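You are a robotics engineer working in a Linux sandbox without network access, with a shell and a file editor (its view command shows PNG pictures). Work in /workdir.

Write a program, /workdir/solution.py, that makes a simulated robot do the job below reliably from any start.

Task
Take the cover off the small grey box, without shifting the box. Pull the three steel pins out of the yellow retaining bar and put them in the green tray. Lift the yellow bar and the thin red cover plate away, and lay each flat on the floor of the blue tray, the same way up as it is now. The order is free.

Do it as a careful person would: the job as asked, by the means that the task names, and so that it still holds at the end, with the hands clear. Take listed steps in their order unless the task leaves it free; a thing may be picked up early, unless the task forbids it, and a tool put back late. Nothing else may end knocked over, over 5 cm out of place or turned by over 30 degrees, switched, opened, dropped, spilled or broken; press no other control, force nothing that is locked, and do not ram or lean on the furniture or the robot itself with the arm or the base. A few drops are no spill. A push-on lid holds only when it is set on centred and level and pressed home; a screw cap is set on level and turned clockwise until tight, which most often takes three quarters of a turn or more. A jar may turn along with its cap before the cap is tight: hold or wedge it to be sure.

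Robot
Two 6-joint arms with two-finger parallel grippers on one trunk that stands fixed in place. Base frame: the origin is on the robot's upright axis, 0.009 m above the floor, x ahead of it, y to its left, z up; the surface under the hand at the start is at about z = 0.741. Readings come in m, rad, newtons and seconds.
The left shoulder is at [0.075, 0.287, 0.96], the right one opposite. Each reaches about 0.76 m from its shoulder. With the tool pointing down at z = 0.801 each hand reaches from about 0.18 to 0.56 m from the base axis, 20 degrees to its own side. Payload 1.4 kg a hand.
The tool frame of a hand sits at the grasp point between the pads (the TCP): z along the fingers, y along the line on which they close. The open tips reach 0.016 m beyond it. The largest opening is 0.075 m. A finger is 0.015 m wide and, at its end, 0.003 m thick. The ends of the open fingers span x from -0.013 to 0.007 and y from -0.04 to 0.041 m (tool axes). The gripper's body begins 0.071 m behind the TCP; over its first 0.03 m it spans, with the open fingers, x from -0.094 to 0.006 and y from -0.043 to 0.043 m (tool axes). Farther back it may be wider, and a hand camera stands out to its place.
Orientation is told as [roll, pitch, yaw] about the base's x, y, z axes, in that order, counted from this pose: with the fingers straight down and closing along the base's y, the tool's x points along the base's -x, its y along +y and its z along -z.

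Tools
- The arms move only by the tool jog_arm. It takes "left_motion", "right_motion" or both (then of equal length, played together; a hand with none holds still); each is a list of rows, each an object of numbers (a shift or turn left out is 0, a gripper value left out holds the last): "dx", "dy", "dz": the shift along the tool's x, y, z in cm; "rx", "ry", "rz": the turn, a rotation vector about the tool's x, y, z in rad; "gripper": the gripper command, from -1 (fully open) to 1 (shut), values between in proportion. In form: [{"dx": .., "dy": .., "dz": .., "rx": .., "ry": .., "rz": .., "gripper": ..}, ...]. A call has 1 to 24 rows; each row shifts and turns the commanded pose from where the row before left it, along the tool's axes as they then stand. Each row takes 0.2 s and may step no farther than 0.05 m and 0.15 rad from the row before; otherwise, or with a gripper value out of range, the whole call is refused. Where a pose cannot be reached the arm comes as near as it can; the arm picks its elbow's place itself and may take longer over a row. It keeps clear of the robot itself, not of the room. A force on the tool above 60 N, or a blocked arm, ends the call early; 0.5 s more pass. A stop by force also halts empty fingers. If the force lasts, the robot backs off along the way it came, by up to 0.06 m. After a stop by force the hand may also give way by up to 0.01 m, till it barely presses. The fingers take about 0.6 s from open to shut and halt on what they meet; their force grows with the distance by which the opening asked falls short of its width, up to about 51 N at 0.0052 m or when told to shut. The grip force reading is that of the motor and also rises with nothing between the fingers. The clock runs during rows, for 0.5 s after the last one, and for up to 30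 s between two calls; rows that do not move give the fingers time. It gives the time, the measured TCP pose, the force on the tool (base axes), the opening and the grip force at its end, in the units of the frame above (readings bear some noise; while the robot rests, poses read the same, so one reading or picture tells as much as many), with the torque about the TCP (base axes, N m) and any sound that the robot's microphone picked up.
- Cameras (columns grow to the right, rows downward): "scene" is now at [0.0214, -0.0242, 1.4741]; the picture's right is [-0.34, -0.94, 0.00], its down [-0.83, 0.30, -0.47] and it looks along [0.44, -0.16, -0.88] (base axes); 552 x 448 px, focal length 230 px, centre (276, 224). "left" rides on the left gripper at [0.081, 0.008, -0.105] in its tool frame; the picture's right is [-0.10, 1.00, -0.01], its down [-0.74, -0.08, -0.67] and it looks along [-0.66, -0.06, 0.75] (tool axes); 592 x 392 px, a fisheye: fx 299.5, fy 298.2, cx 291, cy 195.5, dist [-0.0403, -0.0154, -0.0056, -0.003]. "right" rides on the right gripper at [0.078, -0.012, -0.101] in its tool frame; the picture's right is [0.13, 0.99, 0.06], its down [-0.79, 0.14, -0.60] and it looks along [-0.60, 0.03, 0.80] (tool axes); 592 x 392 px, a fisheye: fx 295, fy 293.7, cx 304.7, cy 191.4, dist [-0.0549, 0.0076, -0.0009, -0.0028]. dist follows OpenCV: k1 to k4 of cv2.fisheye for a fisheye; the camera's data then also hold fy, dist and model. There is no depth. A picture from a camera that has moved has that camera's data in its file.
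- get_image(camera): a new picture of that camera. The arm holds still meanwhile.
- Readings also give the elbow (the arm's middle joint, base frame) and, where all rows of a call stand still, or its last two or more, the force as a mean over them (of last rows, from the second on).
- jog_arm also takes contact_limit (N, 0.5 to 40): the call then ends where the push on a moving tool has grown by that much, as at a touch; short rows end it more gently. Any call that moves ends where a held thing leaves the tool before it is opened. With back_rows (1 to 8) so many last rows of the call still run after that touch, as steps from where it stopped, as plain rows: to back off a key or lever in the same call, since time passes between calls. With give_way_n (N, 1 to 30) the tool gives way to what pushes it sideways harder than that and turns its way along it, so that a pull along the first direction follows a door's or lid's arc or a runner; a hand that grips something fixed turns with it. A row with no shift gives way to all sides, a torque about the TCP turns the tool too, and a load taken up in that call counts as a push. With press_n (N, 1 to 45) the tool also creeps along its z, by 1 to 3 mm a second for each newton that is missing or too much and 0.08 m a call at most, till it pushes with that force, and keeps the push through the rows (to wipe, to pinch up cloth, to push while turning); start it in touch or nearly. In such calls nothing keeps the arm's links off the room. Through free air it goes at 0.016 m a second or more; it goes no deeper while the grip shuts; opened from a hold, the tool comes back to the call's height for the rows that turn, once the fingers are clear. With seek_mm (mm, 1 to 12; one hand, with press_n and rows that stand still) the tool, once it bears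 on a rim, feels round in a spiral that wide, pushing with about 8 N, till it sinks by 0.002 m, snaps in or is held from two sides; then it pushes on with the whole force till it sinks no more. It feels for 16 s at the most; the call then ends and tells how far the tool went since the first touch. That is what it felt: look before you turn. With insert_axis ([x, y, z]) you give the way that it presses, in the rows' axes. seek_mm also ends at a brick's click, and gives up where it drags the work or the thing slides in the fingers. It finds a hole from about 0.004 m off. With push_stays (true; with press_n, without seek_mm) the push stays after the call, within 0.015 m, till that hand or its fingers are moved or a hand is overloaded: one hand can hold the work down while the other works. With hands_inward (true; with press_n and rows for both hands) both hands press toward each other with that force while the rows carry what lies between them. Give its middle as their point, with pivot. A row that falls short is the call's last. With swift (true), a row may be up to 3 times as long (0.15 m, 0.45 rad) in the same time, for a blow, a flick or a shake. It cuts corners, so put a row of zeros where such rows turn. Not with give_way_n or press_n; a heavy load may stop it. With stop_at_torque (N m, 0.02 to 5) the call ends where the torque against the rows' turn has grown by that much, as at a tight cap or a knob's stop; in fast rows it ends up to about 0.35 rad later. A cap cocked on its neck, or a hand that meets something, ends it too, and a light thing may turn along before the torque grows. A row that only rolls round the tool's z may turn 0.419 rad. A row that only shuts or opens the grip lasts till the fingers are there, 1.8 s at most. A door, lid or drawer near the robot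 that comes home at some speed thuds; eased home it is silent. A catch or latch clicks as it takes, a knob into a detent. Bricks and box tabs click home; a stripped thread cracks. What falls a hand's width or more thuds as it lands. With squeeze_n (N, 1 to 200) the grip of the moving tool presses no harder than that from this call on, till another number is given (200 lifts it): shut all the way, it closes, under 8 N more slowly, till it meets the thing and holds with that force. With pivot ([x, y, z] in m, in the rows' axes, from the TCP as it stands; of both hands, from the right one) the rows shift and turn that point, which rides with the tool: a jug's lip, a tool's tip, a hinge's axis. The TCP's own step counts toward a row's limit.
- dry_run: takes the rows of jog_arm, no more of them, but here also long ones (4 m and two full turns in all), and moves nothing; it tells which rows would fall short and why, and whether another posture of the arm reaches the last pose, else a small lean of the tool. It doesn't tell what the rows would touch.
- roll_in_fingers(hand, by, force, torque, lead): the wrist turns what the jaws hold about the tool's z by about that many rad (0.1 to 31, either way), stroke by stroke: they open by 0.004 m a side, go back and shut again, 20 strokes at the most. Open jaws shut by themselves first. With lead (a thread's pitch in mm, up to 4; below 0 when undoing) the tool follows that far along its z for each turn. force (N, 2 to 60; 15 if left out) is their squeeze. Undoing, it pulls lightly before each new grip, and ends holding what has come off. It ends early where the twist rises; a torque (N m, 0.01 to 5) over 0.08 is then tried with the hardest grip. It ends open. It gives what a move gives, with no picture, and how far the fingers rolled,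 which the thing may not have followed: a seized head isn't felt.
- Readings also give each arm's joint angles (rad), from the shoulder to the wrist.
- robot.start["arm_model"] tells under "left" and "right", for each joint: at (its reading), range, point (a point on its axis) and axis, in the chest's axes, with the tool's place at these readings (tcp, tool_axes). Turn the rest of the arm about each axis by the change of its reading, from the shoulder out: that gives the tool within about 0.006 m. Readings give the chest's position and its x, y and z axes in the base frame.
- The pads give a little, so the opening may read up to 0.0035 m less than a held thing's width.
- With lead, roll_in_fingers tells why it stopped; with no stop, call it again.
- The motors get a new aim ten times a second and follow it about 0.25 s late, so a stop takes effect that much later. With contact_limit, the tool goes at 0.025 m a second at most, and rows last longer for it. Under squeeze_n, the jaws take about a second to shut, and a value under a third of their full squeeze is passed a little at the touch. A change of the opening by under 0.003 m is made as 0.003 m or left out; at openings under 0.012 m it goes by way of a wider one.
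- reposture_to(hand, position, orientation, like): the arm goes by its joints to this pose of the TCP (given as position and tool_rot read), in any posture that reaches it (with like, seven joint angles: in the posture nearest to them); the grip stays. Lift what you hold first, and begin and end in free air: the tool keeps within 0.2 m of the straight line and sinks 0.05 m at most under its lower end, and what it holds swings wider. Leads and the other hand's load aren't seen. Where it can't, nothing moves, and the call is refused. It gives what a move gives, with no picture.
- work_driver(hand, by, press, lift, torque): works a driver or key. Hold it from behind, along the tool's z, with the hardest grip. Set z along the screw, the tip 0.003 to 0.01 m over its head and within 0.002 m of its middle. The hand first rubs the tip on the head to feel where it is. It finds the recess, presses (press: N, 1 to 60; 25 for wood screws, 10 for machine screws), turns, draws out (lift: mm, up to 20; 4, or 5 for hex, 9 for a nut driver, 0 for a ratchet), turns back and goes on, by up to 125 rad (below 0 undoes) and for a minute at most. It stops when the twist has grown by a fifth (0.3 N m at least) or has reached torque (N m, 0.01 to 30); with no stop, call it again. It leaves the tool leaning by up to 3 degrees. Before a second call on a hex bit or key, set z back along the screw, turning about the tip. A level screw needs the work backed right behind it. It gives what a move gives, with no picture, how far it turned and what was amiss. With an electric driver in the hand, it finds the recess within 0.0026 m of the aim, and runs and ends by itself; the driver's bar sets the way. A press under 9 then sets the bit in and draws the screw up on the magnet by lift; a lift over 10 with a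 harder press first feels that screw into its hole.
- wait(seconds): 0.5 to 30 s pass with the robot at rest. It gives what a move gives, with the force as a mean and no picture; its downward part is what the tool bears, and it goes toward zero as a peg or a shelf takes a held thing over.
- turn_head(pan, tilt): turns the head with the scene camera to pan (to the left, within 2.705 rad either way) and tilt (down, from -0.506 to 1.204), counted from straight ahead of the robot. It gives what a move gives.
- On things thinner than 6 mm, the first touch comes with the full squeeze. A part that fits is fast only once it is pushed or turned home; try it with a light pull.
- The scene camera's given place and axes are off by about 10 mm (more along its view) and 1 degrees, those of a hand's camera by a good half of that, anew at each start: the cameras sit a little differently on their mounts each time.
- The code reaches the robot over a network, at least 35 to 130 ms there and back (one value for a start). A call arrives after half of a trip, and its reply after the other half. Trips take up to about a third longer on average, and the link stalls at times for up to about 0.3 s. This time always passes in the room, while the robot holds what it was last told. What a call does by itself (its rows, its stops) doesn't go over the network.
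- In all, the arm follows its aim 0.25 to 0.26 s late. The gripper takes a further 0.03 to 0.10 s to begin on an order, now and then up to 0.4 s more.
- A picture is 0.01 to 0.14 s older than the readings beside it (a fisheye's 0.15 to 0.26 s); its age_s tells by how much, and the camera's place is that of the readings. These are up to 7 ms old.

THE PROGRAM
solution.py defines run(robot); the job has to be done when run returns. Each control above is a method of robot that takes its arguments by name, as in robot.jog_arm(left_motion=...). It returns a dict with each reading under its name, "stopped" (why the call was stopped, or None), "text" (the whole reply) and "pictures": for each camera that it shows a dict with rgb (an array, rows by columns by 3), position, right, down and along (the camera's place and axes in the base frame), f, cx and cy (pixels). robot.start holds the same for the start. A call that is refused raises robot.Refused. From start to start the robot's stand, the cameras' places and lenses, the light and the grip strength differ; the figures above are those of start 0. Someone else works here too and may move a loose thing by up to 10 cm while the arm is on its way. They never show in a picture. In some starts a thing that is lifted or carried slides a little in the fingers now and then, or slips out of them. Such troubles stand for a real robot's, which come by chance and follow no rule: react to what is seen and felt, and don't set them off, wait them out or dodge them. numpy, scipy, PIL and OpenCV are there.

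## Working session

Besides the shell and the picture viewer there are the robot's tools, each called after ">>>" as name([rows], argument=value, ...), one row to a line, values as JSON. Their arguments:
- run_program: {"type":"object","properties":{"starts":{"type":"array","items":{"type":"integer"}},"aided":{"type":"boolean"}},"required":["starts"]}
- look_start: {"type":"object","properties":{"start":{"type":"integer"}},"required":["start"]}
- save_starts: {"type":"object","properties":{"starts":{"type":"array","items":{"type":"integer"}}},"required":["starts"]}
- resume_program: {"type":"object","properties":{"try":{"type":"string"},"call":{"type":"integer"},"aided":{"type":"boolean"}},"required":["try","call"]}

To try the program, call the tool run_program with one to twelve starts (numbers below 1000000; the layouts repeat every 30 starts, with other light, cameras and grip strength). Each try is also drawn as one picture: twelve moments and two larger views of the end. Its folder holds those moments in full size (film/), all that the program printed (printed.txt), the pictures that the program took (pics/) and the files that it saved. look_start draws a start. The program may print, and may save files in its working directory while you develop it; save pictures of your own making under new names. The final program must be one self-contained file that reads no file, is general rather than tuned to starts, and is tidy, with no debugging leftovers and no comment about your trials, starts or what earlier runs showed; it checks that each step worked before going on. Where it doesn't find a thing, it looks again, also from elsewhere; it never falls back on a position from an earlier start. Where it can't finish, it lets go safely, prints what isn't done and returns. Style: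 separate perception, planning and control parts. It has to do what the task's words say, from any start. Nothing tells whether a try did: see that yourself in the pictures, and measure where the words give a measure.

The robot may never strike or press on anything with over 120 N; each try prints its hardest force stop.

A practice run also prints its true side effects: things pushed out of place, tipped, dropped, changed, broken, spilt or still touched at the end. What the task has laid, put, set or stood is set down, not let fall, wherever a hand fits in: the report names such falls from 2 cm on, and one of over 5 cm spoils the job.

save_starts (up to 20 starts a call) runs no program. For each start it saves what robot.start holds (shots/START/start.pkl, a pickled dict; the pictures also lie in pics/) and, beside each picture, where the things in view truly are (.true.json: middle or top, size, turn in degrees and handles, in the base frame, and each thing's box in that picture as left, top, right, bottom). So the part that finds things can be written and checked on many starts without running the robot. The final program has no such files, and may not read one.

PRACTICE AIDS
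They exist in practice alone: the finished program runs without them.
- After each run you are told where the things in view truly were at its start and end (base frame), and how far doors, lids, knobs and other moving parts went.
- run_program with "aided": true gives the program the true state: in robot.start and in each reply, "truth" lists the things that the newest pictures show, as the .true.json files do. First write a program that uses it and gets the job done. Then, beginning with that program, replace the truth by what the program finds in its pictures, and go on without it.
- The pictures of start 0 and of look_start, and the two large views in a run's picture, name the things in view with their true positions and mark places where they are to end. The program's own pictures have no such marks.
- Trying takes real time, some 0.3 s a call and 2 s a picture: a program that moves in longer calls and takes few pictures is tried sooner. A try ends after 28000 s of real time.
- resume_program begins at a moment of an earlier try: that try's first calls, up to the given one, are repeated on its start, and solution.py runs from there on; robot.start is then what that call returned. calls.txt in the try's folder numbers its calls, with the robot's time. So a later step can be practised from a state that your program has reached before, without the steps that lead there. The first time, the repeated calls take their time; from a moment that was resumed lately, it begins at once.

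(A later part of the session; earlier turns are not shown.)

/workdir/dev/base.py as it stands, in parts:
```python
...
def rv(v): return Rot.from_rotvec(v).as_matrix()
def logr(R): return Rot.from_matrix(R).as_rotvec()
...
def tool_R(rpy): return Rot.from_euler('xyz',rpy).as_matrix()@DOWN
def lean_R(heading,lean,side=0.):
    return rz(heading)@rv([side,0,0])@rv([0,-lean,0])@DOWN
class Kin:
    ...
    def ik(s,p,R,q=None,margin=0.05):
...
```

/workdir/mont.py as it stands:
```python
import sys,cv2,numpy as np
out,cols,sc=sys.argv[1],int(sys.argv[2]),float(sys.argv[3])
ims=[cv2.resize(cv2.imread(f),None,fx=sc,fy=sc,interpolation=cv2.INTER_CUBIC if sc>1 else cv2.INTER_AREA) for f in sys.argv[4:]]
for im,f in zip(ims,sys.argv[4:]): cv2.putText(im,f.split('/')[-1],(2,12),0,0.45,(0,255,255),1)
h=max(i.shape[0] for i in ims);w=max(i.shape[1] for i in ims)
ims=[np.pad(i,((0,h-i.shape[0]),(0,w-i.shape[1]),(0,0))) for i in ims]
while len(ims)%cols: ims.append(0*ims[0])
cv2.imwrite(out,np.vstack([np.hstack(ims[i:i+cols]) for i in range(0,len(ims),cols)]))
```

View /workdir/v/a.png

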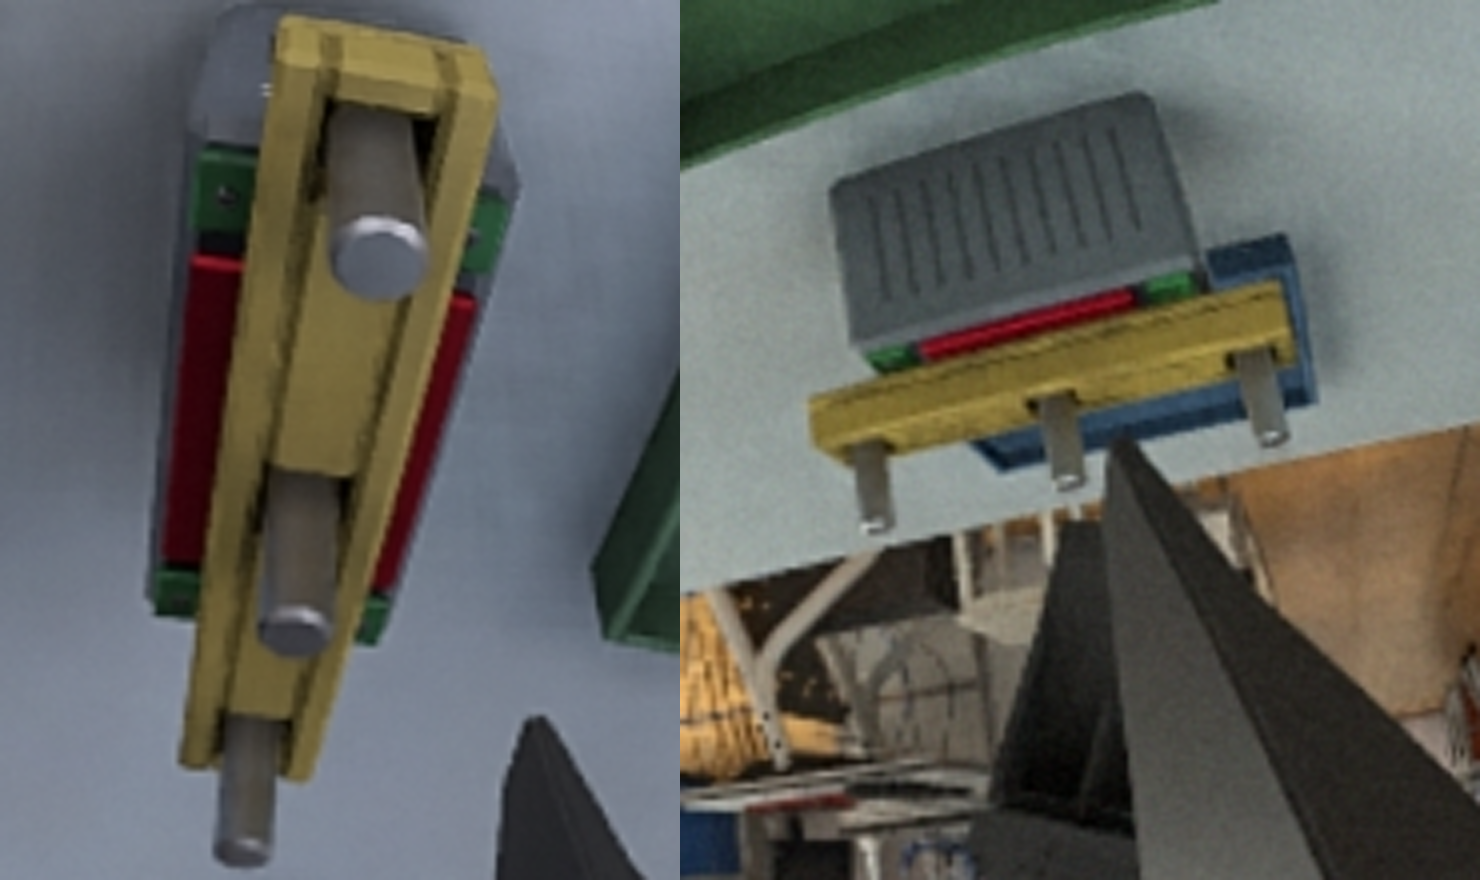

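>>> save_starts(starts=[30,31,32,60,61,62,1000,1001,1002,1003,1004,1005,50006,50007,50008,50009,900010,900011,900012,900013])

```text
shots/30: start.pkl, pics/000_scene.true.json, pics/000_right.true.json, pics/000_left.true.json
shots/31: start.pkl, pics/000_scene.true.json, pics/000_right.true.json, pics/000_left.true.json
shots/32: start.pkl, pics/000_scene.true.json, pics/000_right.true.json, pics/000_left.true.json
shots/60: start.pkl, pics/000_scene.true.json, pics/000_right.true.json, pics/000_left.true.json
shots/61: start.pkl, pics/000_scene.true.json, pics/000_right.true.json, pics/000_left.true.json
shots/62: start.pkl, pics/000_scene.true.json, pics/000_right.true.json, pics/000_left.true.json
shots/1000: start.pkl, pics/000_scene.true.json, pics/000_right.true.json, pics/000_left.true.json
shots/1001: start.pkl, pics/000_scene.true.json, pics/000_right.true.json, pics/000_left.true.json
shots/1002: start.pkl, pics/000_scene.true.json, pics/000_right.true.json, pics/000_left.true.json
shots/1003: start.pkl, pics/000_scene.true.json, pics/000_right.true.json, pics/000_left.true.json
shots/1004: start.pkl, pics/000_scene.true.json, pics/000_right.true.json, pics/000_left.true.json
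shots/1005: start.pkl, pics/000_scene.true.json, pics/000_right.true.json, pics/000_left.true.json
shots/50006: start.pkl, pics/000_scene.true.json, pics/000_right.true.json, pics/000_left.true.json
shots/50007: start.pkl, pics/000_scene.true.json, pics/000_right.true.json, pics/000_left.true.json
shots/50008: start.pkl, pics/000_scene.true.json, pics/000_right.true.json, pics/000_left.true.json
shots/50009: start.pkl, pics/000_scene.true.json, pics/000_right.true.json, pics/000_left.true.json
shots/900010: start.pkl, pics/000_scene.true.json, pics/000_right.true.json, pics/000_left.true.json
shots/900011: start.pkl, pics/000_scene.true.json, pics/000_right.true.json, pics/000_left.true.json
shots/900012: start.pkl, pics/000_scene.true.json, pics/000_right.true.json, pics/000_left.true.json
shots/900013: start.pkl, pics/000_scene.true.json, pics/000_right.true.json, pics/000_left.true.json
```

```bash
cd /workdir; cat > t_list3.py <<'E'
import json,pickle,glob,numpy as np,os,sys
sys.path.insert(0,'dev')
from base import *
np.set_printoptions(precision=3,suppress=True,linewidth=200)
sizes={}
C={'left':[],'right':[]}
for s in sorted(map(int,os.listdir('shots'))):
    th={}
    for c in ['scene','left','right']:
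        for t in json.load(open(f'shots/{s}/pics/000_{c}.true.json'))['things']:
            if 'centre' in t: th[t['name']]=t; sizes.setdefault(t['name'],set()).add(tuple(t['size']))
    o=f'{s:2d} {s%30}'
    for n in ['dowel pin holder','pass tray','workpiece tray']:
        if n in th: o+=f" | {n[:5]} {th[n]['centre']} {th[n]['yaw']}"
    if s>=30: print(o)
    d=pickle.load(open(f'shots/{s}/start.pkl','rb'))
    for c in C:
        p=d['pictures'][c];R=tool_R(d[c+'_tool_rot'])
        C[c].append(np.r_[R.T@(p['position']-d[c+'_position']),R.T@p['along'],R.T@p['right'],p['f'],p['cx'],p['cy'],p['rgb'].shape[:2],d['pictures']['scene']['f'],d[c+'_position']])
print(sizes)
for c in C:
    a=np.array(C[c]);print(a.mean(0));print(a.min(0));print(a.max(0))
E
python3 t_list3.py
```

```text
30 0 | dowel [0.45, -0.018, 0.813] -129.0 | pass  [0.348, 0.063, 0.753] -39.0 | workp [0.575, -0.117, 0.748] -129.0
31 1 | dowel [0.513, -0.031, 0.813] -93.0 | pass  [0.383, -0.024, 0.754] -3.0
32 2 | dowel [0.523, 0.035, 0.823] -131.0 | pass  [0.424, 0.12, 0.763] -41.0 | workp [0.644, -0.069, 0.758] -131.0
60 0 | dowel [0.45, -0.018, 0.813] -129.0 | pass  [0.348, 0.063, 0.753] -39.0 | workp [0.575, -0.117, 0.748] -129.0
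61 1 | dowel [0.513, -0.031, 0.813] -93.0 | pass  [0.383, -0.024, 0.754] -3.0 | workp [0.672, -0.039, 0.748] -93.0
62 2 | dowel [0.523, 0.035, 0.823] -131.0 | pass  [0.424, 0.12, 0.763] -41.0 | workp [0.644, -0.069, 0.758] -131.0
1000 10 | dowel [0.525, 0.017, 0.831] -133.0 | pass  [0.43, 0.107, 0.771] -43.0 | workp [0.641, -0.092, 0.766] -133.0
1001 11 | dowel [0.469, 0.007, 0.818] -130.0 | pass  [0.37, 0.091, 0.758] -40.0 | workp [0.592, -0.096, 0.753] -130.0
1002 12 | dowel [0.512, -0.006, 0.823] -137.0 | pass  [0.423, 0.089, 0.763] -47.0 | workp [0.621, -0.123, 0.758] -137.0
1003 13 | dowel [0.489, -0.003, 0.817] -130.0 | pass  [0.389, 0.081, 0.757] -40.0 | workp [0.612, -0.105, 0.752] -130.0
1004 14 | dowel [0.481, -0.048, 0.817] -138.0 | pass  [0.393, 0.048, 0.758] -48.0 | workp [0.589, -0.166, 0.752] -138.0
1005 15 | dowel [0.509, -0.031, 0.825] -95.0 | pass  [0.379, -0.02, 0.766] -5.0 | workp [0.668, -0.044, 0.76] -95.0
50006 26 | dowel [0.507, -0.003, 0.831] -135.0 | pass  [0.416, 0.09, 0.772] -45.0 | workp [0.62, -0.116, 0.766] -135.0
50007 27 | dowel [0.515, -0.012, 0.821] -136.0 | pass  [0.425, 0.083, 0.762] -46.0 | workp [0.625, -0.127, 0.756] -136.0
50008 28 | dowel [0.496, -0.029, 0.818] -136.0 | pass  [0.406, 0.065, 0.759] -46.0 | workp [0.607, -0.144, 0.753] -136.0
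50009 29 | dowel [0.517, -0.008, 0.82] -135.0 | pass  [0.425, 0.084, 0.761] -45.0 | workp [0.629, -0.122, 0.755] -135.0
900010 10 | dowel [0.525, 0.018, 0.831] -133.0 | pass  [0.43, 0.107, 0.771] -43.0 | workp [0.641, -0.092, 0.766] -133.0
900011 11 | dowel [0.469, 0.007, 0.818] -130.0 | pass  [0.369, 0.091, 0.758] -40.0 | workp [0.592, -0.096, 0.753] -130.0
900012 12 | dowel [0.512, -0.006, 0.823] -137.0 | pass  [0.423, 0.089, 0.763] -47.0 | workp [0.621, -0.123, 0.758] -137.0
900013 13 | dowel [0.489, -0.003, 0.817] -130.0 | pass  [0.389, 0.081, 0.757] -40.0 | workp [0.612, -0.105, 0.752] -130.0
{'dowel pin': {(0.01, 0.01, 0.036)}, 'dowel pin holder': {(0.137, 0.025, 0.016)}, 'blank plate': {(0.06, 0.04, 0.004)}, 'controller module': {(0.045, 0.1, 0.06)}, 'pass tray': {(0.1, 0.15, 0.025)}, 'workpiece tray': {(0.16, 0.15, 0.014)}, 'cap screw': {(0.017, 0.016, 0.035)}}
[  0.083   0.008  -0.102  -0.612  -0.056   0.786  -0.086   0.994   0.005 289.71  295.61  196.168 392.    592.    245.214   0.292   0.148   0.986]
[  0.077  -0.     -0.105  -0.67   -0.133   0.742  -0.202   0.979  -0.094 274.6   278.2   184.2   392.    592.    206.1     0.251   0.066   0.958]
[  0.091   0.014  -0.099  -0.542   0.01    0.833   0.011   1.      0.105 311.    313.8   207.8   392.    592.    286.5     0.344   0.469   1.028]
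[  0.083  -0.007  -0.102  -0.61    0.056   0.788   0.093   0.993   0.001 290.748 296.73  195.32  392.    592.    245.214   0.31   -0.154   0.981]
[  0.077  -0.014  -0.105  -0.677  -0.013   0.736  -0.007   0.98   -0.072 269.1   278.2   184.2   392.    592.    206.1     0.25   -0.23    0.957]
[  0.089  -0.001  -0.099  -0.536   0.131   0.84    0.197   1.      0.108 314.4   313.5   204.9   392.    592.    286.5     0.355  -0.093   1.031]
```

```bash
cd /workdir; cat > t_k2.py <<'E'
import sys; sys.path.insert(0,'dev')
from base import *
np.set_printoptions(precision=3,suppress=True,linewidth=200)
d=pickle.load(open('shots/0/start.pkl','rb'))
k=Kin(d,'right')
print('max radius, z=0.77; rows heading rel. radial, cols lean')
leans=[-40,-30,-20,-10,0,10,20,30,35,40,45]
print('     ',leans)
for h in range(0,181,15):
    o=[]
    for lean in leans:
        best=0;q=None
        q=np.array([0,0.8,1.2,1.0,1.57,-np.radians(min(h,110))])
        for r in np.arange(0.42,0.75,0.01):
            q2,err=k.ik(np.array([0.06+r,-0.3,0.77]),lean_R(np.radians(h),np.radians(lean)),q)
            if err<1e-3 and q2[2]>0.3: best=r;q=q2
            elif best: break
        o.append(f'{best:.2f}')
    print(f'{h:4d}',*o)
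E
python3 t_k2.py
```

```text
max radius, z=0.77; rows heading rel. radial, cols lean
      [-40, -30, -20, -10, 0, 10, 20, 30, 35, 40, 45]
   0 0.00 0.00 0.00 0.44 0.48 0.53 0.57 0.61 0.63 0.65 0.67
  15 0.00 0.00 0.00 0.45 0.49 0.53 0.57 0.61 0.63 0.65 0.67
  30 0.00 0.00 0.00 0.45 0.49 0.53 0.56 0.60 0.62 0.64 0.65
  45 0.00 0.00 0.43 0.47 0.50 0.53 0.56 0.59 0.60 0.61 0.63
  60 0.00 0.42 0.45 0.48 0.51 0.53 0.55 0.57 0.58 0.59 0.59
  75 0.44 0.46 0.48 0.50 0.52 0.53 0.54 0.55 0.55 0.55 0.55
  90 0.50 0.51 0.52 0.52 0.53 0.53 0.53 0.52 0.52 0.52 0.51
 105 0.55 0.55 0.55 0.55 0.54 0.53 0.52 0.50 0.00 0.00 0.00
 120 0.61 0.60 0.58 0.57 0.49 0.00 0.00 0.00 0.00 0.00 0.00
 135 0.00 0.00 0.00 0.00 0.00 0.00 0.00 0.00 0.00 0.00 0.00
 150 0.00 0.00 0.00 0.00 0.00 0.00 0.00 0.00 0.00 0.00 0.00
 165 0.00 0.00 0.00 0.00 0.00 0.00 0.00 0.00 0.00 0.00 0.00
 180 0.00 0.00 0.00 0.00 0.00 0.00 0.00 0.00 0.00 0.00 0.00
```

```bash
cd /workdir && cat > dev/e2.py <<'E'
LOG=[];MOV=[]
class Arm:
    def __init__(s,robot,side):
        s.r=robot;s.side=side;s.k=Kin(robot.start,side);s.upd(robot.start);s.cp,s.cR=s.p.copy(),s.R.copy()
    def upd(s,d):
        s.d={k:v for k,v in d.items() if k not in('pictures','text')};s.p=np.array(d[s.side+'_position']);s.R=tool_R(d[s.side+'_tool_rot']);s.q=np.array(d[s.side+'_joint angles'])[s.k.idx]
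    def ok(s,p,R):
        q,e=s.k.ik(np.array(p),R,s.q);return e<1e-4 and q[2]>0.35
    def go(s,p,R=None,step=0.03,grip=None,hold=0,**kw):
        p=np.array(p,float);R=s.cR if R is None else R
        w=logr(s.cR.T@R);n=int(max(1,np.ceil(np.linalg.norm(p-s.cp)/step),np.ceil(np.linalg.norm(w)/0.12)))
        rows=[]
        for i in range(n):
            d=(s.cR@rv(w*i/n)).T@(p-s.cp)/n*100
            row=dict(dx=d[0],dy=d[1],dz=d[2],rx=w[0]/n,ry=w[1]/n,rz=w[2]/n)
            if grip is not None: row['gripper']=grip
            rows.append({k:float(v) for k,v in row.items()})
        rows+=[{'dx':0.}]*hold
        for i in range(0,len(rows),24):
            d=s.r.jog_arm(**{s.side+'_motion':rows[i:i+24]},**kw)
        s.cp,s.cR=p,R;s.upd(d)
        MOV.append((s.side,p,R,s.d,step,hold))
        if d['stopped']: print(d['text'])
        return d
    def pic(s,tag):
        d=s.r.get_image(camera=s.side);LOG.append(dict(tag=tag,cam=s.side,pic=d['pictures'][s.side],read=s.d,truth=d['truth'],cmd=(s.cp,s.cR),n=len(MOV)))
def run(robot):
    rng=np.random.default_rng(1)
    L,Rr=Arm(robot,'left'),Arm(robot,'right')
    L.go([0.25,0.38,0.98]);Rr.go([0.25,-0.38,0.98])
    robot.turn_head(pan=0,tilt=0.95)
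    d=robot.get_image(camera='scene');LOG.append(dict(tag='scene',cam='scene',pic=d['pictures']['scene'],truth=d['truth']))
    T={t['name']:t for t in d['truth'] if 'centre' in t}
    bar=T['dowel pin holder'];c=np.array(bar['centre'])
    for A,sy,N in [(Rr,-0.3,30),(L,0.3,14)]:
        n=0
        while n<N:
            o=np.array(T[['dowel pin holder','dowel pin holder','workpiece tray','pass tray'][n%4]]['centre'])
            p=np.r_[o[:2]+rng.uniform(-.07,.03,2),c[2]+rng.uniform(0.075,0.12)]
            h=np.arctan2(p[1]-sy,p[0]-0.06)+rng.uniform(-.7,.7)
            R=lean_R(h,np.radians(rng.uniform(0,35)))
            p[:2]-=0.05*np.array([np.cos(h),np.sin(h)])
            if not A.ok(p,R):
                if rng.random()<0.02:n+=1
                continue
            A.go(p,R,grip=float(rng.choice([-1,-1,-0.4,0.2,0.7,1])),hold=4);A.pic(n);n+=1
        p0=np.r_[c[:2],c[2]+0.09];R=lean_R(np.arctan2(c[1]-sy,c[0]-0.06),np.radians(33))
        for i in range(50):
            p=p0+rng.uniform(-1,1,3)*[0.012,0.012,0.012]
            if A.ok(p,R): A.go(p,R,step=0.03 if i==0 else [0.03,0.004][i%2],hold=0)
            if i%5==0: A.go(A.cp,hold=5)
        A.go([0.25,sy/0.3*0.38,0.98],lean_R(0,0),grip=-1)
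    st={k:v for k,v in robot.start.items()}
    pickle.dump((st,LOG,MOV),open('log.pkl','wb'))
E
cat dev/base.py dev/e2.py > solution.py
```

```text
(no output)
```

>>> run_program(starts=[0,1,8,2], aided=true)

```text
start 0: the program crashed; ended at 15 s after 8 calls; force stops 0; side effects: none; picture: runs/005_start0/film.png
truly, at the start (base frame, m): dowel pin middle [0.485, 0.026, 0.827], turned -129.0 degrees; pass tray top [0.348, 0.063, 0.745], turned -39.0 degrees; dowel pin middle [0.45, -0.018, 0.827], turned -129.0 degrees; dowel pin middle [0.415, -0.061, 0.827], turned -129.0 degrees; dowel pin holder middle [0.45, -0.018, 0.813], turned -129.0 degrees; workpiece tray top [0.575, -0.117, 0.745], turned -129.0 degrees; blank plate middle [0.45, -0.018, 0.803], turned -129.0 degrees; controller module middle [0.45, -0.018, 0.771], turned -39.0 degrees; pass tray middle [0.348, 0.063, 0.753], turned -39.0 degrees; workpiece tray middle [0.575, -0.117, 0.748], turned -129.0 degrees; cap screw middle [0.586, 0.215, 0.748], turned -123.0 degrees
truly, at the end (base frame, m): dowel pin middle [0.485, 0.026, 0.827], turned -129.0 degrees; pass tray top [0.348, 0.063, 0.745], turned -39.0 degrees; dowel pin middle [0.45, -0.018, 0.827], turned -129.0 degrees; dowel pin middle [0.415, -0.061, 0.827], turned -129.0 degrees; dowel pin holder middle [0.45, -0.018, 0.813], turned -129.0 degrees; workpiece tray top [0.575, -0.117, 0.745], turned -129.0 degrees; blank plate middle [0.45, -0.018, 0.803], turned -129.0 degrees; controller module middle [0.45, -0.018, 0.771], turned -39.0 degrees; pass tray middle [0.348, 0.063, 0.753], turned -39.0 degrees; workpiece tray middle [0.575, -0.117, 0.748], turned -129.0 degrees; cap screw middle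 [0.586, 0.215, 0.748], turned -123.0 degrees
Traceback (most recent call last):
  File "solution.py", line 77, in run
    o=np.array(T[['dowel pin holder','dowel pin holder','workpiece tray','pass tray'][n%4]]['centre'])
               ~^^^^^^^^^^^^^^^^^^^^^^^^^^^^^^^^^^^^^^^^^^^^^^^^^^^^^^^^^^^^^^^^^^^^^^^^^^^
KeyError: 'workpiece tray'

start 1: the program crashed; ended at 14 s after 8 calls; force stops 0; side effects: none; picture: runs/005_start1/film.png
truly, at the start (base frame, m): dowel pin middle [0.515, 0.025, 0.827], turned -93.0 degrees; pass tray top [0.383, -0.024, 0.745], turned -3.0 degrees; dowel pin middle [0.513, -0.031, 0.827], turned -93.0 degrees; dowel pin middle [0.51, -0.087, 0.827], turned -93.0 degrees; dowel pin holder middle [0.513, -0.031, 0.813], turned -93.0 degrees; workpiece tray top [0.672, -0.039, 0.745], turned -93.0 degrees; blank plate middle [0.513, -0.031, 0.803], turned -93.0 degrees; controller module middle [0.513, -0.031, 0.771], turned -3.0 degrees; pass tray middle [0.383, -0.024, 0.754], turned -3.0 degrees; cap screw middle [0.468, 0.123, 0.748], turned -124.0 degrees
truly, at the end (base frame, m): dowel pin middle [0.515, 0.025, 0.827], turned -93.0 degrees; pass tray top [0.383, -0.024, 0.745], turned -3.0 degrees; dowel pin middle [0.513, -0.031, 0.827], turned -93.0 degrees; dowel pin middle [0.51, -0.087, 0.827], turned -93.0 degrees; dowel pin holder middle [0.513, -0.031, 0.813], turned -93.0 degrees; workpiece tray top [0.672, -0.039, 0.745], turned -93.0 degrees; blank plate middle [0.513, -0.031, 0.803], turned -93.0 degrees; controller module middle [0.513, -0.031, 0.771], turned -3.0 degrees; pass tray middle [0.383, -0.024, 0.754], turned -3.0 degrees; cap screw middle [0.468, 0.123, 0.748], turned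 -124.0 degrees; workpiece tray middle [0.672, -0.039, 0.748], turned -93.0 degrees
Traceback (most recent call last):
  File "solution.py", line 77, in run
    o=np.array(T[['dowel pin holder','dowel pin holder','workpiece tray','pass tray'][n%4]]['centre'])
               ~^^^^^^^^^^^^^^^^^^^^^^^^^^^^^^^^^^^^^^^^^^^^^^^^^^^^^^^^^^^^^^^^^^^^^^^^^^^
KeyError: 'workpiece tray'

start 8: the program ran to its end; ended at 288 s after 208 calls; force stops 0; side effects: none; picture: runs/005_start8/film.png
truly, at the start (base frame, m): dowel pin middle [0.518, -0.041, 0.831], turned -140.0 degrees; pass tray top [0.392, 0.024, 0.749], turned -50.0 degrees; dowel pin middle [0.474, -0.076, 0.831], turned -140.0 degrees; dowel pin middle [0.431, -0.112, 0.831], turned -140.0 degrees; dowel pin holder middle [0.474, -0.076, 0.817], turned -140.0 degrees; workpiece tray top [0.576, -0.2, 0.749], turned -140.0 degrees; blank plate middle [0.474, -0.076, 0.807], turned -140.0 degrees; controller module middle [0.474, -0.076, 0.775], turned -50.0 degrees; pass tray middle [0.392, 0.024, 0.757], turned -50.0 degrees; workpiece tray middle [0.576, -0.2, 0.752], turned -140.0 degrees
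truly, at the end (base frame, m): dowel pin middle [0.518, -0.041, 0.831], turned -140.0 degrees; pass tray top [0.392, 0.024, 0.749], turned -50.0 degrees; dowel pin middle [0.474, -0.076, 0.831], turned -140.0 degrees; dowel pin middle [0.431, -0.112, 0.831], turned -140.0 degrees; dowel pin holder middle [0.474, -0.076, 0.817], turned -140.0 degrees; workpiece tray top [0.576, -0.2, 0.749], turned -140.0 degrees; blank plate middle [0.474, -0.076, 0.807], turned -140.0 degrees; controller module middle [0.474, -0.076, 0.775], turned -50.0 degrees; workpiece tray middle [0.576, -0.2, 0.752], turned -140.0 degrees; pass tray middle [0.392, 0.024, 0.757], turned -50.0 degrees

start 2: the program crashed; ended at 13 s after 8 calls; force stops 0; side effects: none; picture: runs/005_start2/film.png
truly, at the start (base frame, m): dowel pin middle [0.559, 0.078, 0.837], turned -131.0 degrees; pass tray top [0.424, 0.12, 0.755], turned -41.0 degrees; dowel pin middle [0.486, -0.007, 0.837], turned -131.0 degrees; dowel pin holder middle [0.523, 0.035, 0.823], turned -131.0 degrees; workpiece tray top [0.644, -0.069, 0.755], turned -131.0 degrees; blank plate middle [0.523, 0.035, 0.813], turned -131.0 degrees; controller module middle [0.523, 0.035, 0.781], turned -41.0 degrees; pass tray middle [0.424, 0.12, 0.763], turned -41.0 degrees; workpiece tray middle [0.644, -0.069, 0.758], turned -131.0 degrees
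truly, at the end (base frame, m): dowel pin middle [0.559, 0.078, 0.837], turned -131.0 degrees; pass tray top [0.424, 0.12, 0.755], turned -41.0 degrees; dowel pin middle [0.523, 0.035, 0.837], turned -131.0 degrees; dowel pin middle [0.486, -0.007, 0.837], turned -131.0 degrees; dowel pin holder middle [0.523, 0.035, 0.823], turned -131.0 degrees; workpiece tray top [0.644, -0.069, 0.755], turned -131.0 degrees; blank plate middle [0.523, 0.035, 0.813], turned -131.0 degrees; controller module middle [0.523, 0.035, 0.781], turned -41.0 degrees; pass tray middle [0.424, 0.12, 0.763], turned -41.0 degrees; workpiece tray middle [0.644, -0.069, 0.758], turned -131.0 degrees; cap screw middle [0.648, 0.291, 0.758], turned -88.0 degrees
Traceback (most recent call last):
  File "solution.py", line 77, in run
    o=np.array(T[['dowel pin holder','dowel pin holder','workpiece tray','pass tray'][n%4]]['centre'])
               ~^^^^^^^^^^^^^^^^^^^^^^^^^^^^^^^^^^^^^^^^^^^^^^^^^^^^^^^^^^^^^^^^^^^^^^^^^^^
KeyError: 'workpiece tray'
```

```bash
cd /workdir && sed -i "s/T={t\['name'\]:t for t in d\['truth'\] if 'centre' in t}/T={t['name']:dict(t,centre=t.get('centre',t.get('top'))) for t in robot.start['truth']+d['truth']}/" dev/e2.py && cat dev/base.py dev/e2.py > solution.py; P=runs/005_start8/pics; python3 mont.py v/a.png 3 1 $P/*3_scene.png $(ls $P/*_right.png | sed -n '2,9p')
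```

```text
[ WARN:0@0.006] global loadsave.cpp:275 findDecoder imread_('runs/005_start8/pics/*3_scene.png'): can't open/read file: check file path/integrity
Traceback (most recent call last):
  File "/workdir/mont.py", line 3, in <module>
    ims=[cv2.resize(cv2.imread(f),None,fx=sc,fy=sc,interpolation=cv2.INTER_CUBIC if sc>1 else cv2.INTER_AREA) for f in sys.argv[4:]]
         ~~~~~~~~~~^^^^^^^^^^^^^^^^^^^^^^^^^^^^^^^^^^^^^^^^^^^^^^^^^^^^^^^^^^^^^^^^^^^^^^^^^^^^^^^^^^^^^^^^^^
cv2.error: OpenCV(4.12.0) /io/opencv/modules/imgproc/src/resize.cpp:4208: error: (-215:Assertion failed) !ssize.empty() in function 'resize'
```

>>> run_program(starts=[0,1,2], aided=true)

```text
start 0: the program ran to its end; ended at 300 s after 214 calls; force stops 0; side effects: none; picture: runs/006_start0/film.png
truly, at the start (base frame, m): dowel pin middle [0.485, 0.026, 0.827], turned -129.0 degrees; pass tray top [0.348, 0.063, 0.745], turned -39.0 degrees; dowel pin middle [0.45, -0.018, 0.827], turned -129.0 degrees; dowel pin middle [0.415, -0.061, 0.827], turned -129.0 degrees; dowel pin holder middle [0.45, -0.018, 0.813], turned -129.0 degrees; workpiece tray top [0.575, -0.117, 0.745], turned -129.0 degrees; blank plate middle [0.45, -0.018, 0.803], turned -129.0 degrees; controller module middle [0.45, -0.018, 0.771], turned -39.0 degrees; pass tray middle [0.348, 0.063, 0.753], turned -39.0 degrees; workpiece tray middle [0.575, -0.117, 0.748], turned -129.0 degrees; cap screw middle [0.586, 0.215, 0.748], turned -123.0 degrees
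truly, at the end (base frame, m): dowel pin middle [0.485, 0.026, 0.827], turned -129.0 degrees; pass tray top [0.348, 0.063, 0.745], turned -39.0 degrees; dowel pin middle [0.45, -0.018, 0.827], turned -129.0 degrees; dowel pin middle [0.415, -0.061, 0.827], turned -129.0 degrees; dowel pin holder middle [0.45, -0.018, 0.813], turned -129.0 degrees; workpiece tray top [0.575, -0.117, 0.745], turned -129.0 degrees; blank plate middle [0.45, -0.018, 0.803], turned -129.0 degrees; controller module middle [0.45, -0.018, 0.771], turned -39.0 degrees; pass tray middle [0.348, 0.063, 0.753], turned -39.0 degrees; cap screw middle [0.586, 0.215, 0.748], turned -123.0 degrees

start 1: the program ran to its end; ended at 281 s after 206 calls; force stops 0; side effects: none; picture: runs/006_start1/film.png
truly, at the start (base frame, m): dowel pin middle [0.515, 0.025, 0.827], turned -93.0 degrees; pass tray top [0.383, -0.024, 0.745], turned -3.0 degrees; dowel pin middle [0.513, -0.031, 0.827], turned -93.0 degrees; dowel pin middle [0.51, -0.087, 0.827], turned -93.0 degrees; dowel pin holder middle [0.513, -0.031, 0.813], turned -93.0 degrees; workpiece tray top [0.672, -0.039, 0.745], turned -93.0 degrees; blank plate middle [0.513, -0.031, 0.803], turned -93.0 degrees; controller module middle [0.513, -0.031, 0.771], turned -3.0 degrees; pass tray middle [0.383, -0.024, 0.754], turned -3.0 degrees; cap screw middle [0.468, 0.123, 0.748], turned -124.0 degrees
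truly, at the end (base frame, m): dowel pin middle [0.515, 0.025, 0.827], turned -93.0 degrees; pass tray top [0.383, -0.024, 0.745], turned -3.0 degrees; dowel pin middle [0.513, -0.031, 0.827], turned -93.0 degrees; dowel pin middle [0.51, -0.087, 0.827], turned -93.0 degrees; dowel pin holder middle [0.513, -0.031, 0.813], turned -93.0 degrees; workpiece tray top [0.672, -0.039, 0.745], turned -93.0 degrees; blank plate middle [0.513, -0.031, 0.803], turned -93.0 degrees; controller module middle [0.513, -0.031, 0.771], turned -3.0 degrees; cap screw middle [0.468, 0.123, 0.748], turned -124.0 degrees; pass tray middle [0.383, -0.024, 0.754], turned -3.0 degrees

start 2: the program ran to its end; ended at 284 s after 210 calls; force stops 0; side effects: none; picture: runs/006_start2/film.png
truly, at the start (base frame, m): dowel pin middle [0.559, 0.078, 0.837], turned -131.0 degrees; pass tray top [0.424, 0.12, 0.755], turned -41.0 degrees; dowel pin middle [0.486, -0.007, 0.837], turned -131.0 degrees; dowel pin holder middle [0.523, 0.035, 0.823], turned -131.0 degrees; workpiece tray top [0.644, -0.069, 0.755], turned -131.0 degrees; blank plate middle [0.523, 0.035, 0.813], turned -131.0 degrees; controller module middle [0.523, 0.035, 0.781], turned -41.0 degrees; pass tray middle [0.424, 0.12, 0.763], turned -41.0 degrees; workpiece tray middle [0.644, -0.069, 0.758], turned -131.0 degrees
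truly, at the end (base frame, m): dowel pin middle [0.559, 0.078, 0.837], turned -131.0 degrees; pass tray top [0.424, 0.12, 0.755], turned -41.0 degrees; dowel pin middle [0.523, 0.035, 0.837], turned -131.0 degrees; dowel pin middle [0.486, -0.007, 0.837], turned -131.0 degrees; dowel pin holder middle [0.523, 0.035, 0.823], turned -131.0 degrees; workpiece tray top [0.644, -0.069, 0.755], turned -131.0 degrees; blank plate middle [0.523, 0.035, 0.813], turned -131.0 degrees; controller module middle [0.523, 0.035, 0.781], turned -41.0 degrees; pass tray middle [0.424, 0.12, 0.763], turned -41.0 degrees
```

View /workdir/v/a.png

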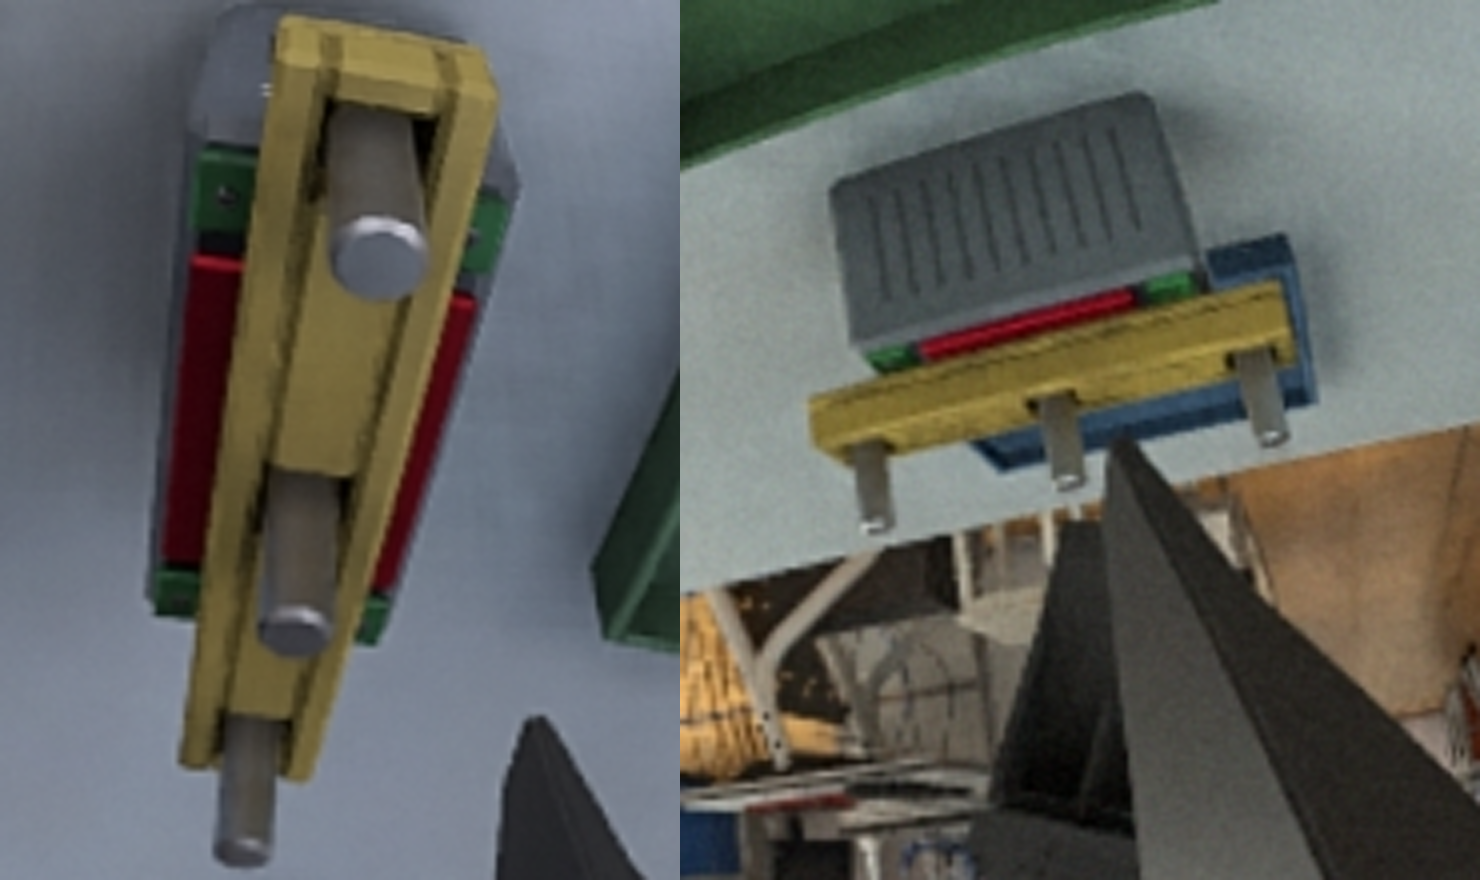

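```bash
cd /workdir; python3 -c "import matplotlib; print(matplotlib.__version__)"; cat > t_f.py <<'E'
import sys; sys.path.insert(0,'dev')
from base import *
np.set_printoptions(precision=1,suppress=True,linewidth=200)
img=np.full((4*200,6*260,3),255,np.uint8)
for r,run in enumerate(['005_start8','006_start0','006_start1','006_start2']):
    st,LOG,MOV=pickle.load(open(f'runs/{run}/log.pkl','rb'))
    for side,col in [('right',(0,0,255)),('left',(255,0,0))]:
        k=Kin(st,side);prev=None;rows=[];creep=[]
        for sd,p,R,d,step,hold in MOV:
            if sd!=side: continue
            q0=np.array(d[side+'_joint angles'])[k.idx]
            qm,_=k.ik(np.array(d[side+'_position']),tool_R(d[side+'_tool_rot']),q0,0)
            qc,_=k.ik(p,R,q0,0)
            if prev is not None:
                if hold==5: creep.append((qm-prev)*1000)
                else:
                  rows.append(np.r_[qc-prev,qc-qm]*1000)
                  for j in range(6):
                    x=np.clip((qc-prev)[j]*1000,-60,60);y=(qc-qm)[j]*1000
                    cv2.circle(img,(int(j*260+130+2*x),int(r*200+100-3*y)),2,col if step<0.01 else tuple(max(c,150) for c in col),-1)
            prev=qm
        a=np.array(rows)
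        print(run,side,'+',np.array([np.median(a[a[:,j]>25,6+j]) for j in range(6)]),'-',np.array([np.median(a[a[:,j]<-25,6+j]) for j in range(6)]),'creep',np.abs(creep).mean(0))
    for j in range(6):
        cv2.line(img,(j*260,r*200+100),(j*260+250,r*200+100),0,1);cv2.line(img,(j*260+130,r*200+10),(j*260+130,r*200+190),0,1)
        for y in (-10,10): cv2.line(img,(j*260+125,r*200+100-3*y),(j*260+135,r*200+100-3*y),0,1)
cv2.imwrite('v/f.png',img)
E
python3 t_f.py
```

```text
005_start8 right + [2.4 8.4 9.7 3.1 3.4 4.1] - [ -4.5 -16.4  -6.1  -8.7  -9.5  -4.8] creep [0.3 0.3 0.8 0.6 0.6 0.3]
005_start8 left + [ 1.3 18.3  0.1 11.6  7.1  4.7] - [ -4.  -14.7 -20.4  -3.9  -5.8  -2.7] creep [0.2 0.7 2.1 1.4 0.4 0.3]
006_start0 right + [ 4.2 10.2  8.5  3.4  7.4  7.5] - [ -1.2 -15.8  -5.1  -8.1  -5.8  -3.7] creep [0.5 0.3 0.8 0.5 0.5 0.5]
006_start0 left + [ 1.9 12.4  8.8  9.3  4.6  5.3] - [ -5.3 -17.8  -6.8  -9.3  -8.9  -3.2] creep [0.3 0.9 1.5 1.6 0.4 0.3]
006_start1 right + [ 3.2 19.9 -3.8 15.3  7.6  5.6] - [ -3.7 -11.4 -21.6  -0.2  -8.8  -5.8] creep [0.4 0.4 0.9 0.8 1.1 0.9]
006_start1 left + [ 5.1 19.3 -1.5 10.6  8.5  4.1] - [ -1.7 -12.5 -17.7  -3.4  -3.6  -6.2] creep [0.2 0.7 1.7 1.6 0.4 0.1]
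006_start2 right + [ 3.1 20.1 -0.8 15.4  6.1  3.8] - [ -2.5 -12.1 -21.3  -0.4  -6.7  -5.2] creep [0.2 2.  3.2 1.8 0.2 0.2]
006_start2 left + [ 4.  10.6 11.6  8.1  7.2  2.7] - [ -2.4 -23.   -8.6  -8.7  -4.7  -5.1] creep [0.2 0.2 0.6 0.8 0.3 0.3]Traceback (most recent call last):
  File "<string>", line 1, in <module>
    import matplotlib; print(matplotlib.__version__)
    ^^^^^^^^^^^^^^^^^
ModuleNotFoundError: No module named 'matplotlib'
```

View /workdir/v/f.png

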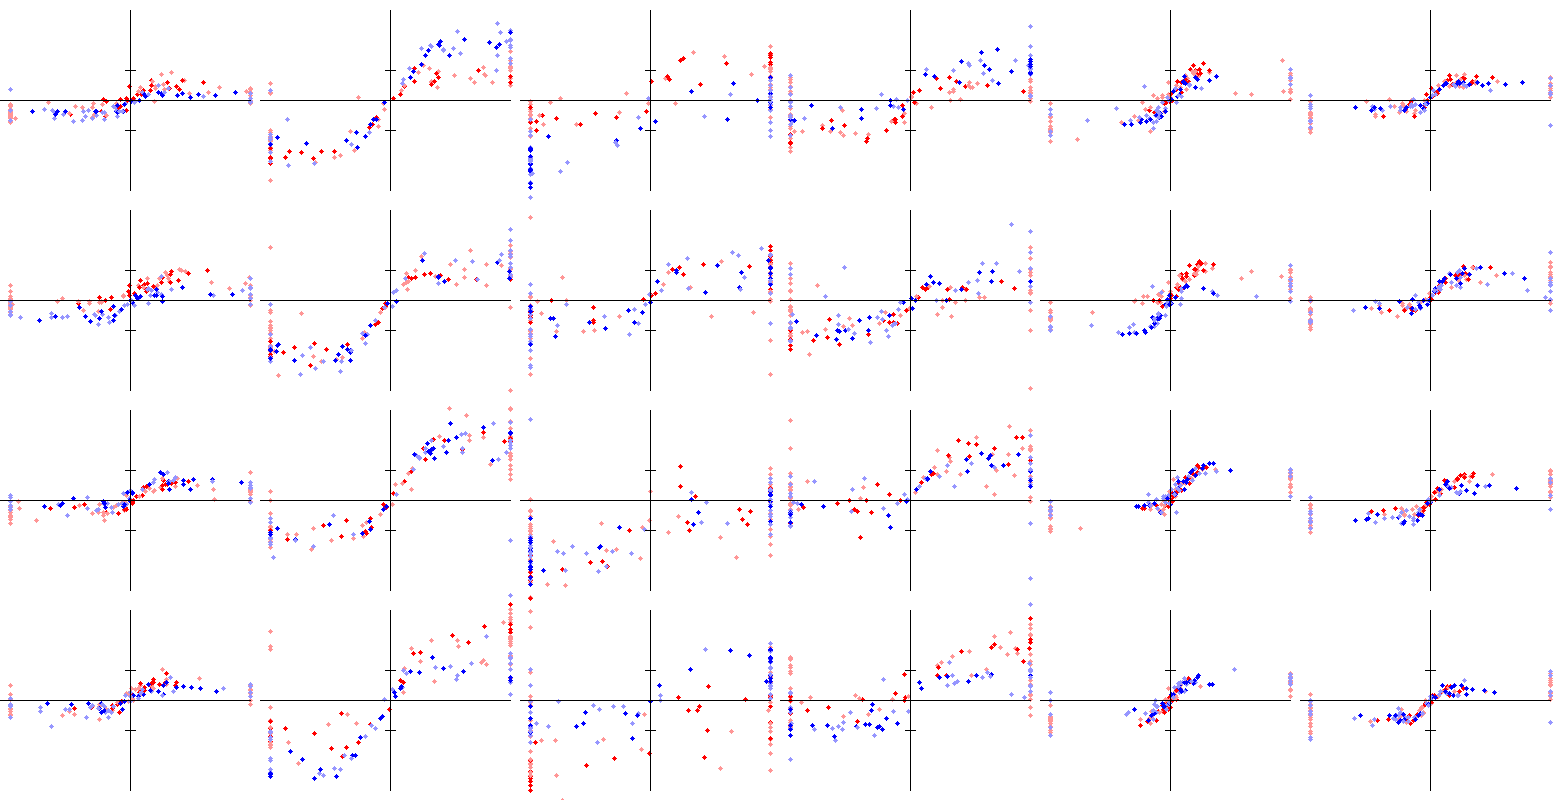

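```bash
cd /workdir; cat >> dev/base.py <<'E'
class Cam:
    def __init__(s,pic):
        s.f=np.array([pic['f'],pic.get('fy',pic['f'])]);s.c=np.array([pic['cx'],pic['cy']])-0.5
        s.k=pic['dist'] if pic.get('model')=='fisheye' else None
        s.p=np.array(pic['position'],float)
        s.R=Rot.from_matrix(np.array([pic['right'],pic['down'],pic['along']]).T).as_matrix()
    def proj(s,X):
        r=np.hypot(X[...,0],X[...,1])+1e-12
        if s.k is None: return X[...,:2]/np.maximum(X[...,2:],1e-3)*s.f+s.c
        t=np.arctan2(r,X[...,2]);u=np.minimum(t,1.25)**2;k=s.k
        return X[...,:2]*(t*(1+u*(k[0]+u*(k[1]+u*(k[2]+u*k[3]))))/r)[...,None]*s.f+s.c
    def ray(s,px):
        m=(np.asarray(px,float)-s.c)/s.f;r=np.hypot(m[...,0],m[...,1])+1e-12
        if s.k is None: t=np.arctan(r)
        else:
            t=r;k=s.k
            for i in range(12): u=np.minimum(t,1.25)**2;t=r/(1+u*(k[0]+u*(k[1]+u*(k[2]+u*k[3]))))
        return np.concatenate([m*(np.sin(t)/r)[...,None],np.cos(t)[...,None]],-1)
E
cat > t_fi.py <<'E'
import sys; sys.path.insert(0,'dev')
from base import *
rows=[]
for s,c in [(0,'left'),(0,'right'),(3,'right')]:
    d=pickle.load(open(f'shots/{s}/start.pkl','rb'));pic=d['pictures'][c];C=Cam(pic)
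    R=tool_R(d[c+'_tool_rot']);p=np.array(d[c+'_position']);o=[]
    for sg in (-1,1):
        X=np.array([[0,sg*.0375,.016],[0,sg*.0375,0],[.007,sg*.0375,.016],[-.013,sg*.0375,0],[.007,sg*.0375,0]])
        px=C.proj((X@R.T+p-C.p)@C.R);x0,y0=(px[0]-[35,20]).astype(int)
        im=cv2.resize(pic['rgb'][y0:y0+70,x0:x0+70,::-1],None,fx=7,fy=7,interpolation=cv2.INTER_CUBIC)
        im=(255*(im/255.)**0.6).astype(np.uint8)
        for q in px: cv2.circle(im,tuple(((q-[x0,y0]+.5)*7).astype(int)),2,(0,0,255),-1)
        o.append(im)
    rows.append(np.vstack(o))
cv2.imwrite('v/a.png',np.hstack(rows))
E
python3 t_fi.py
```

```text
(no output)
```

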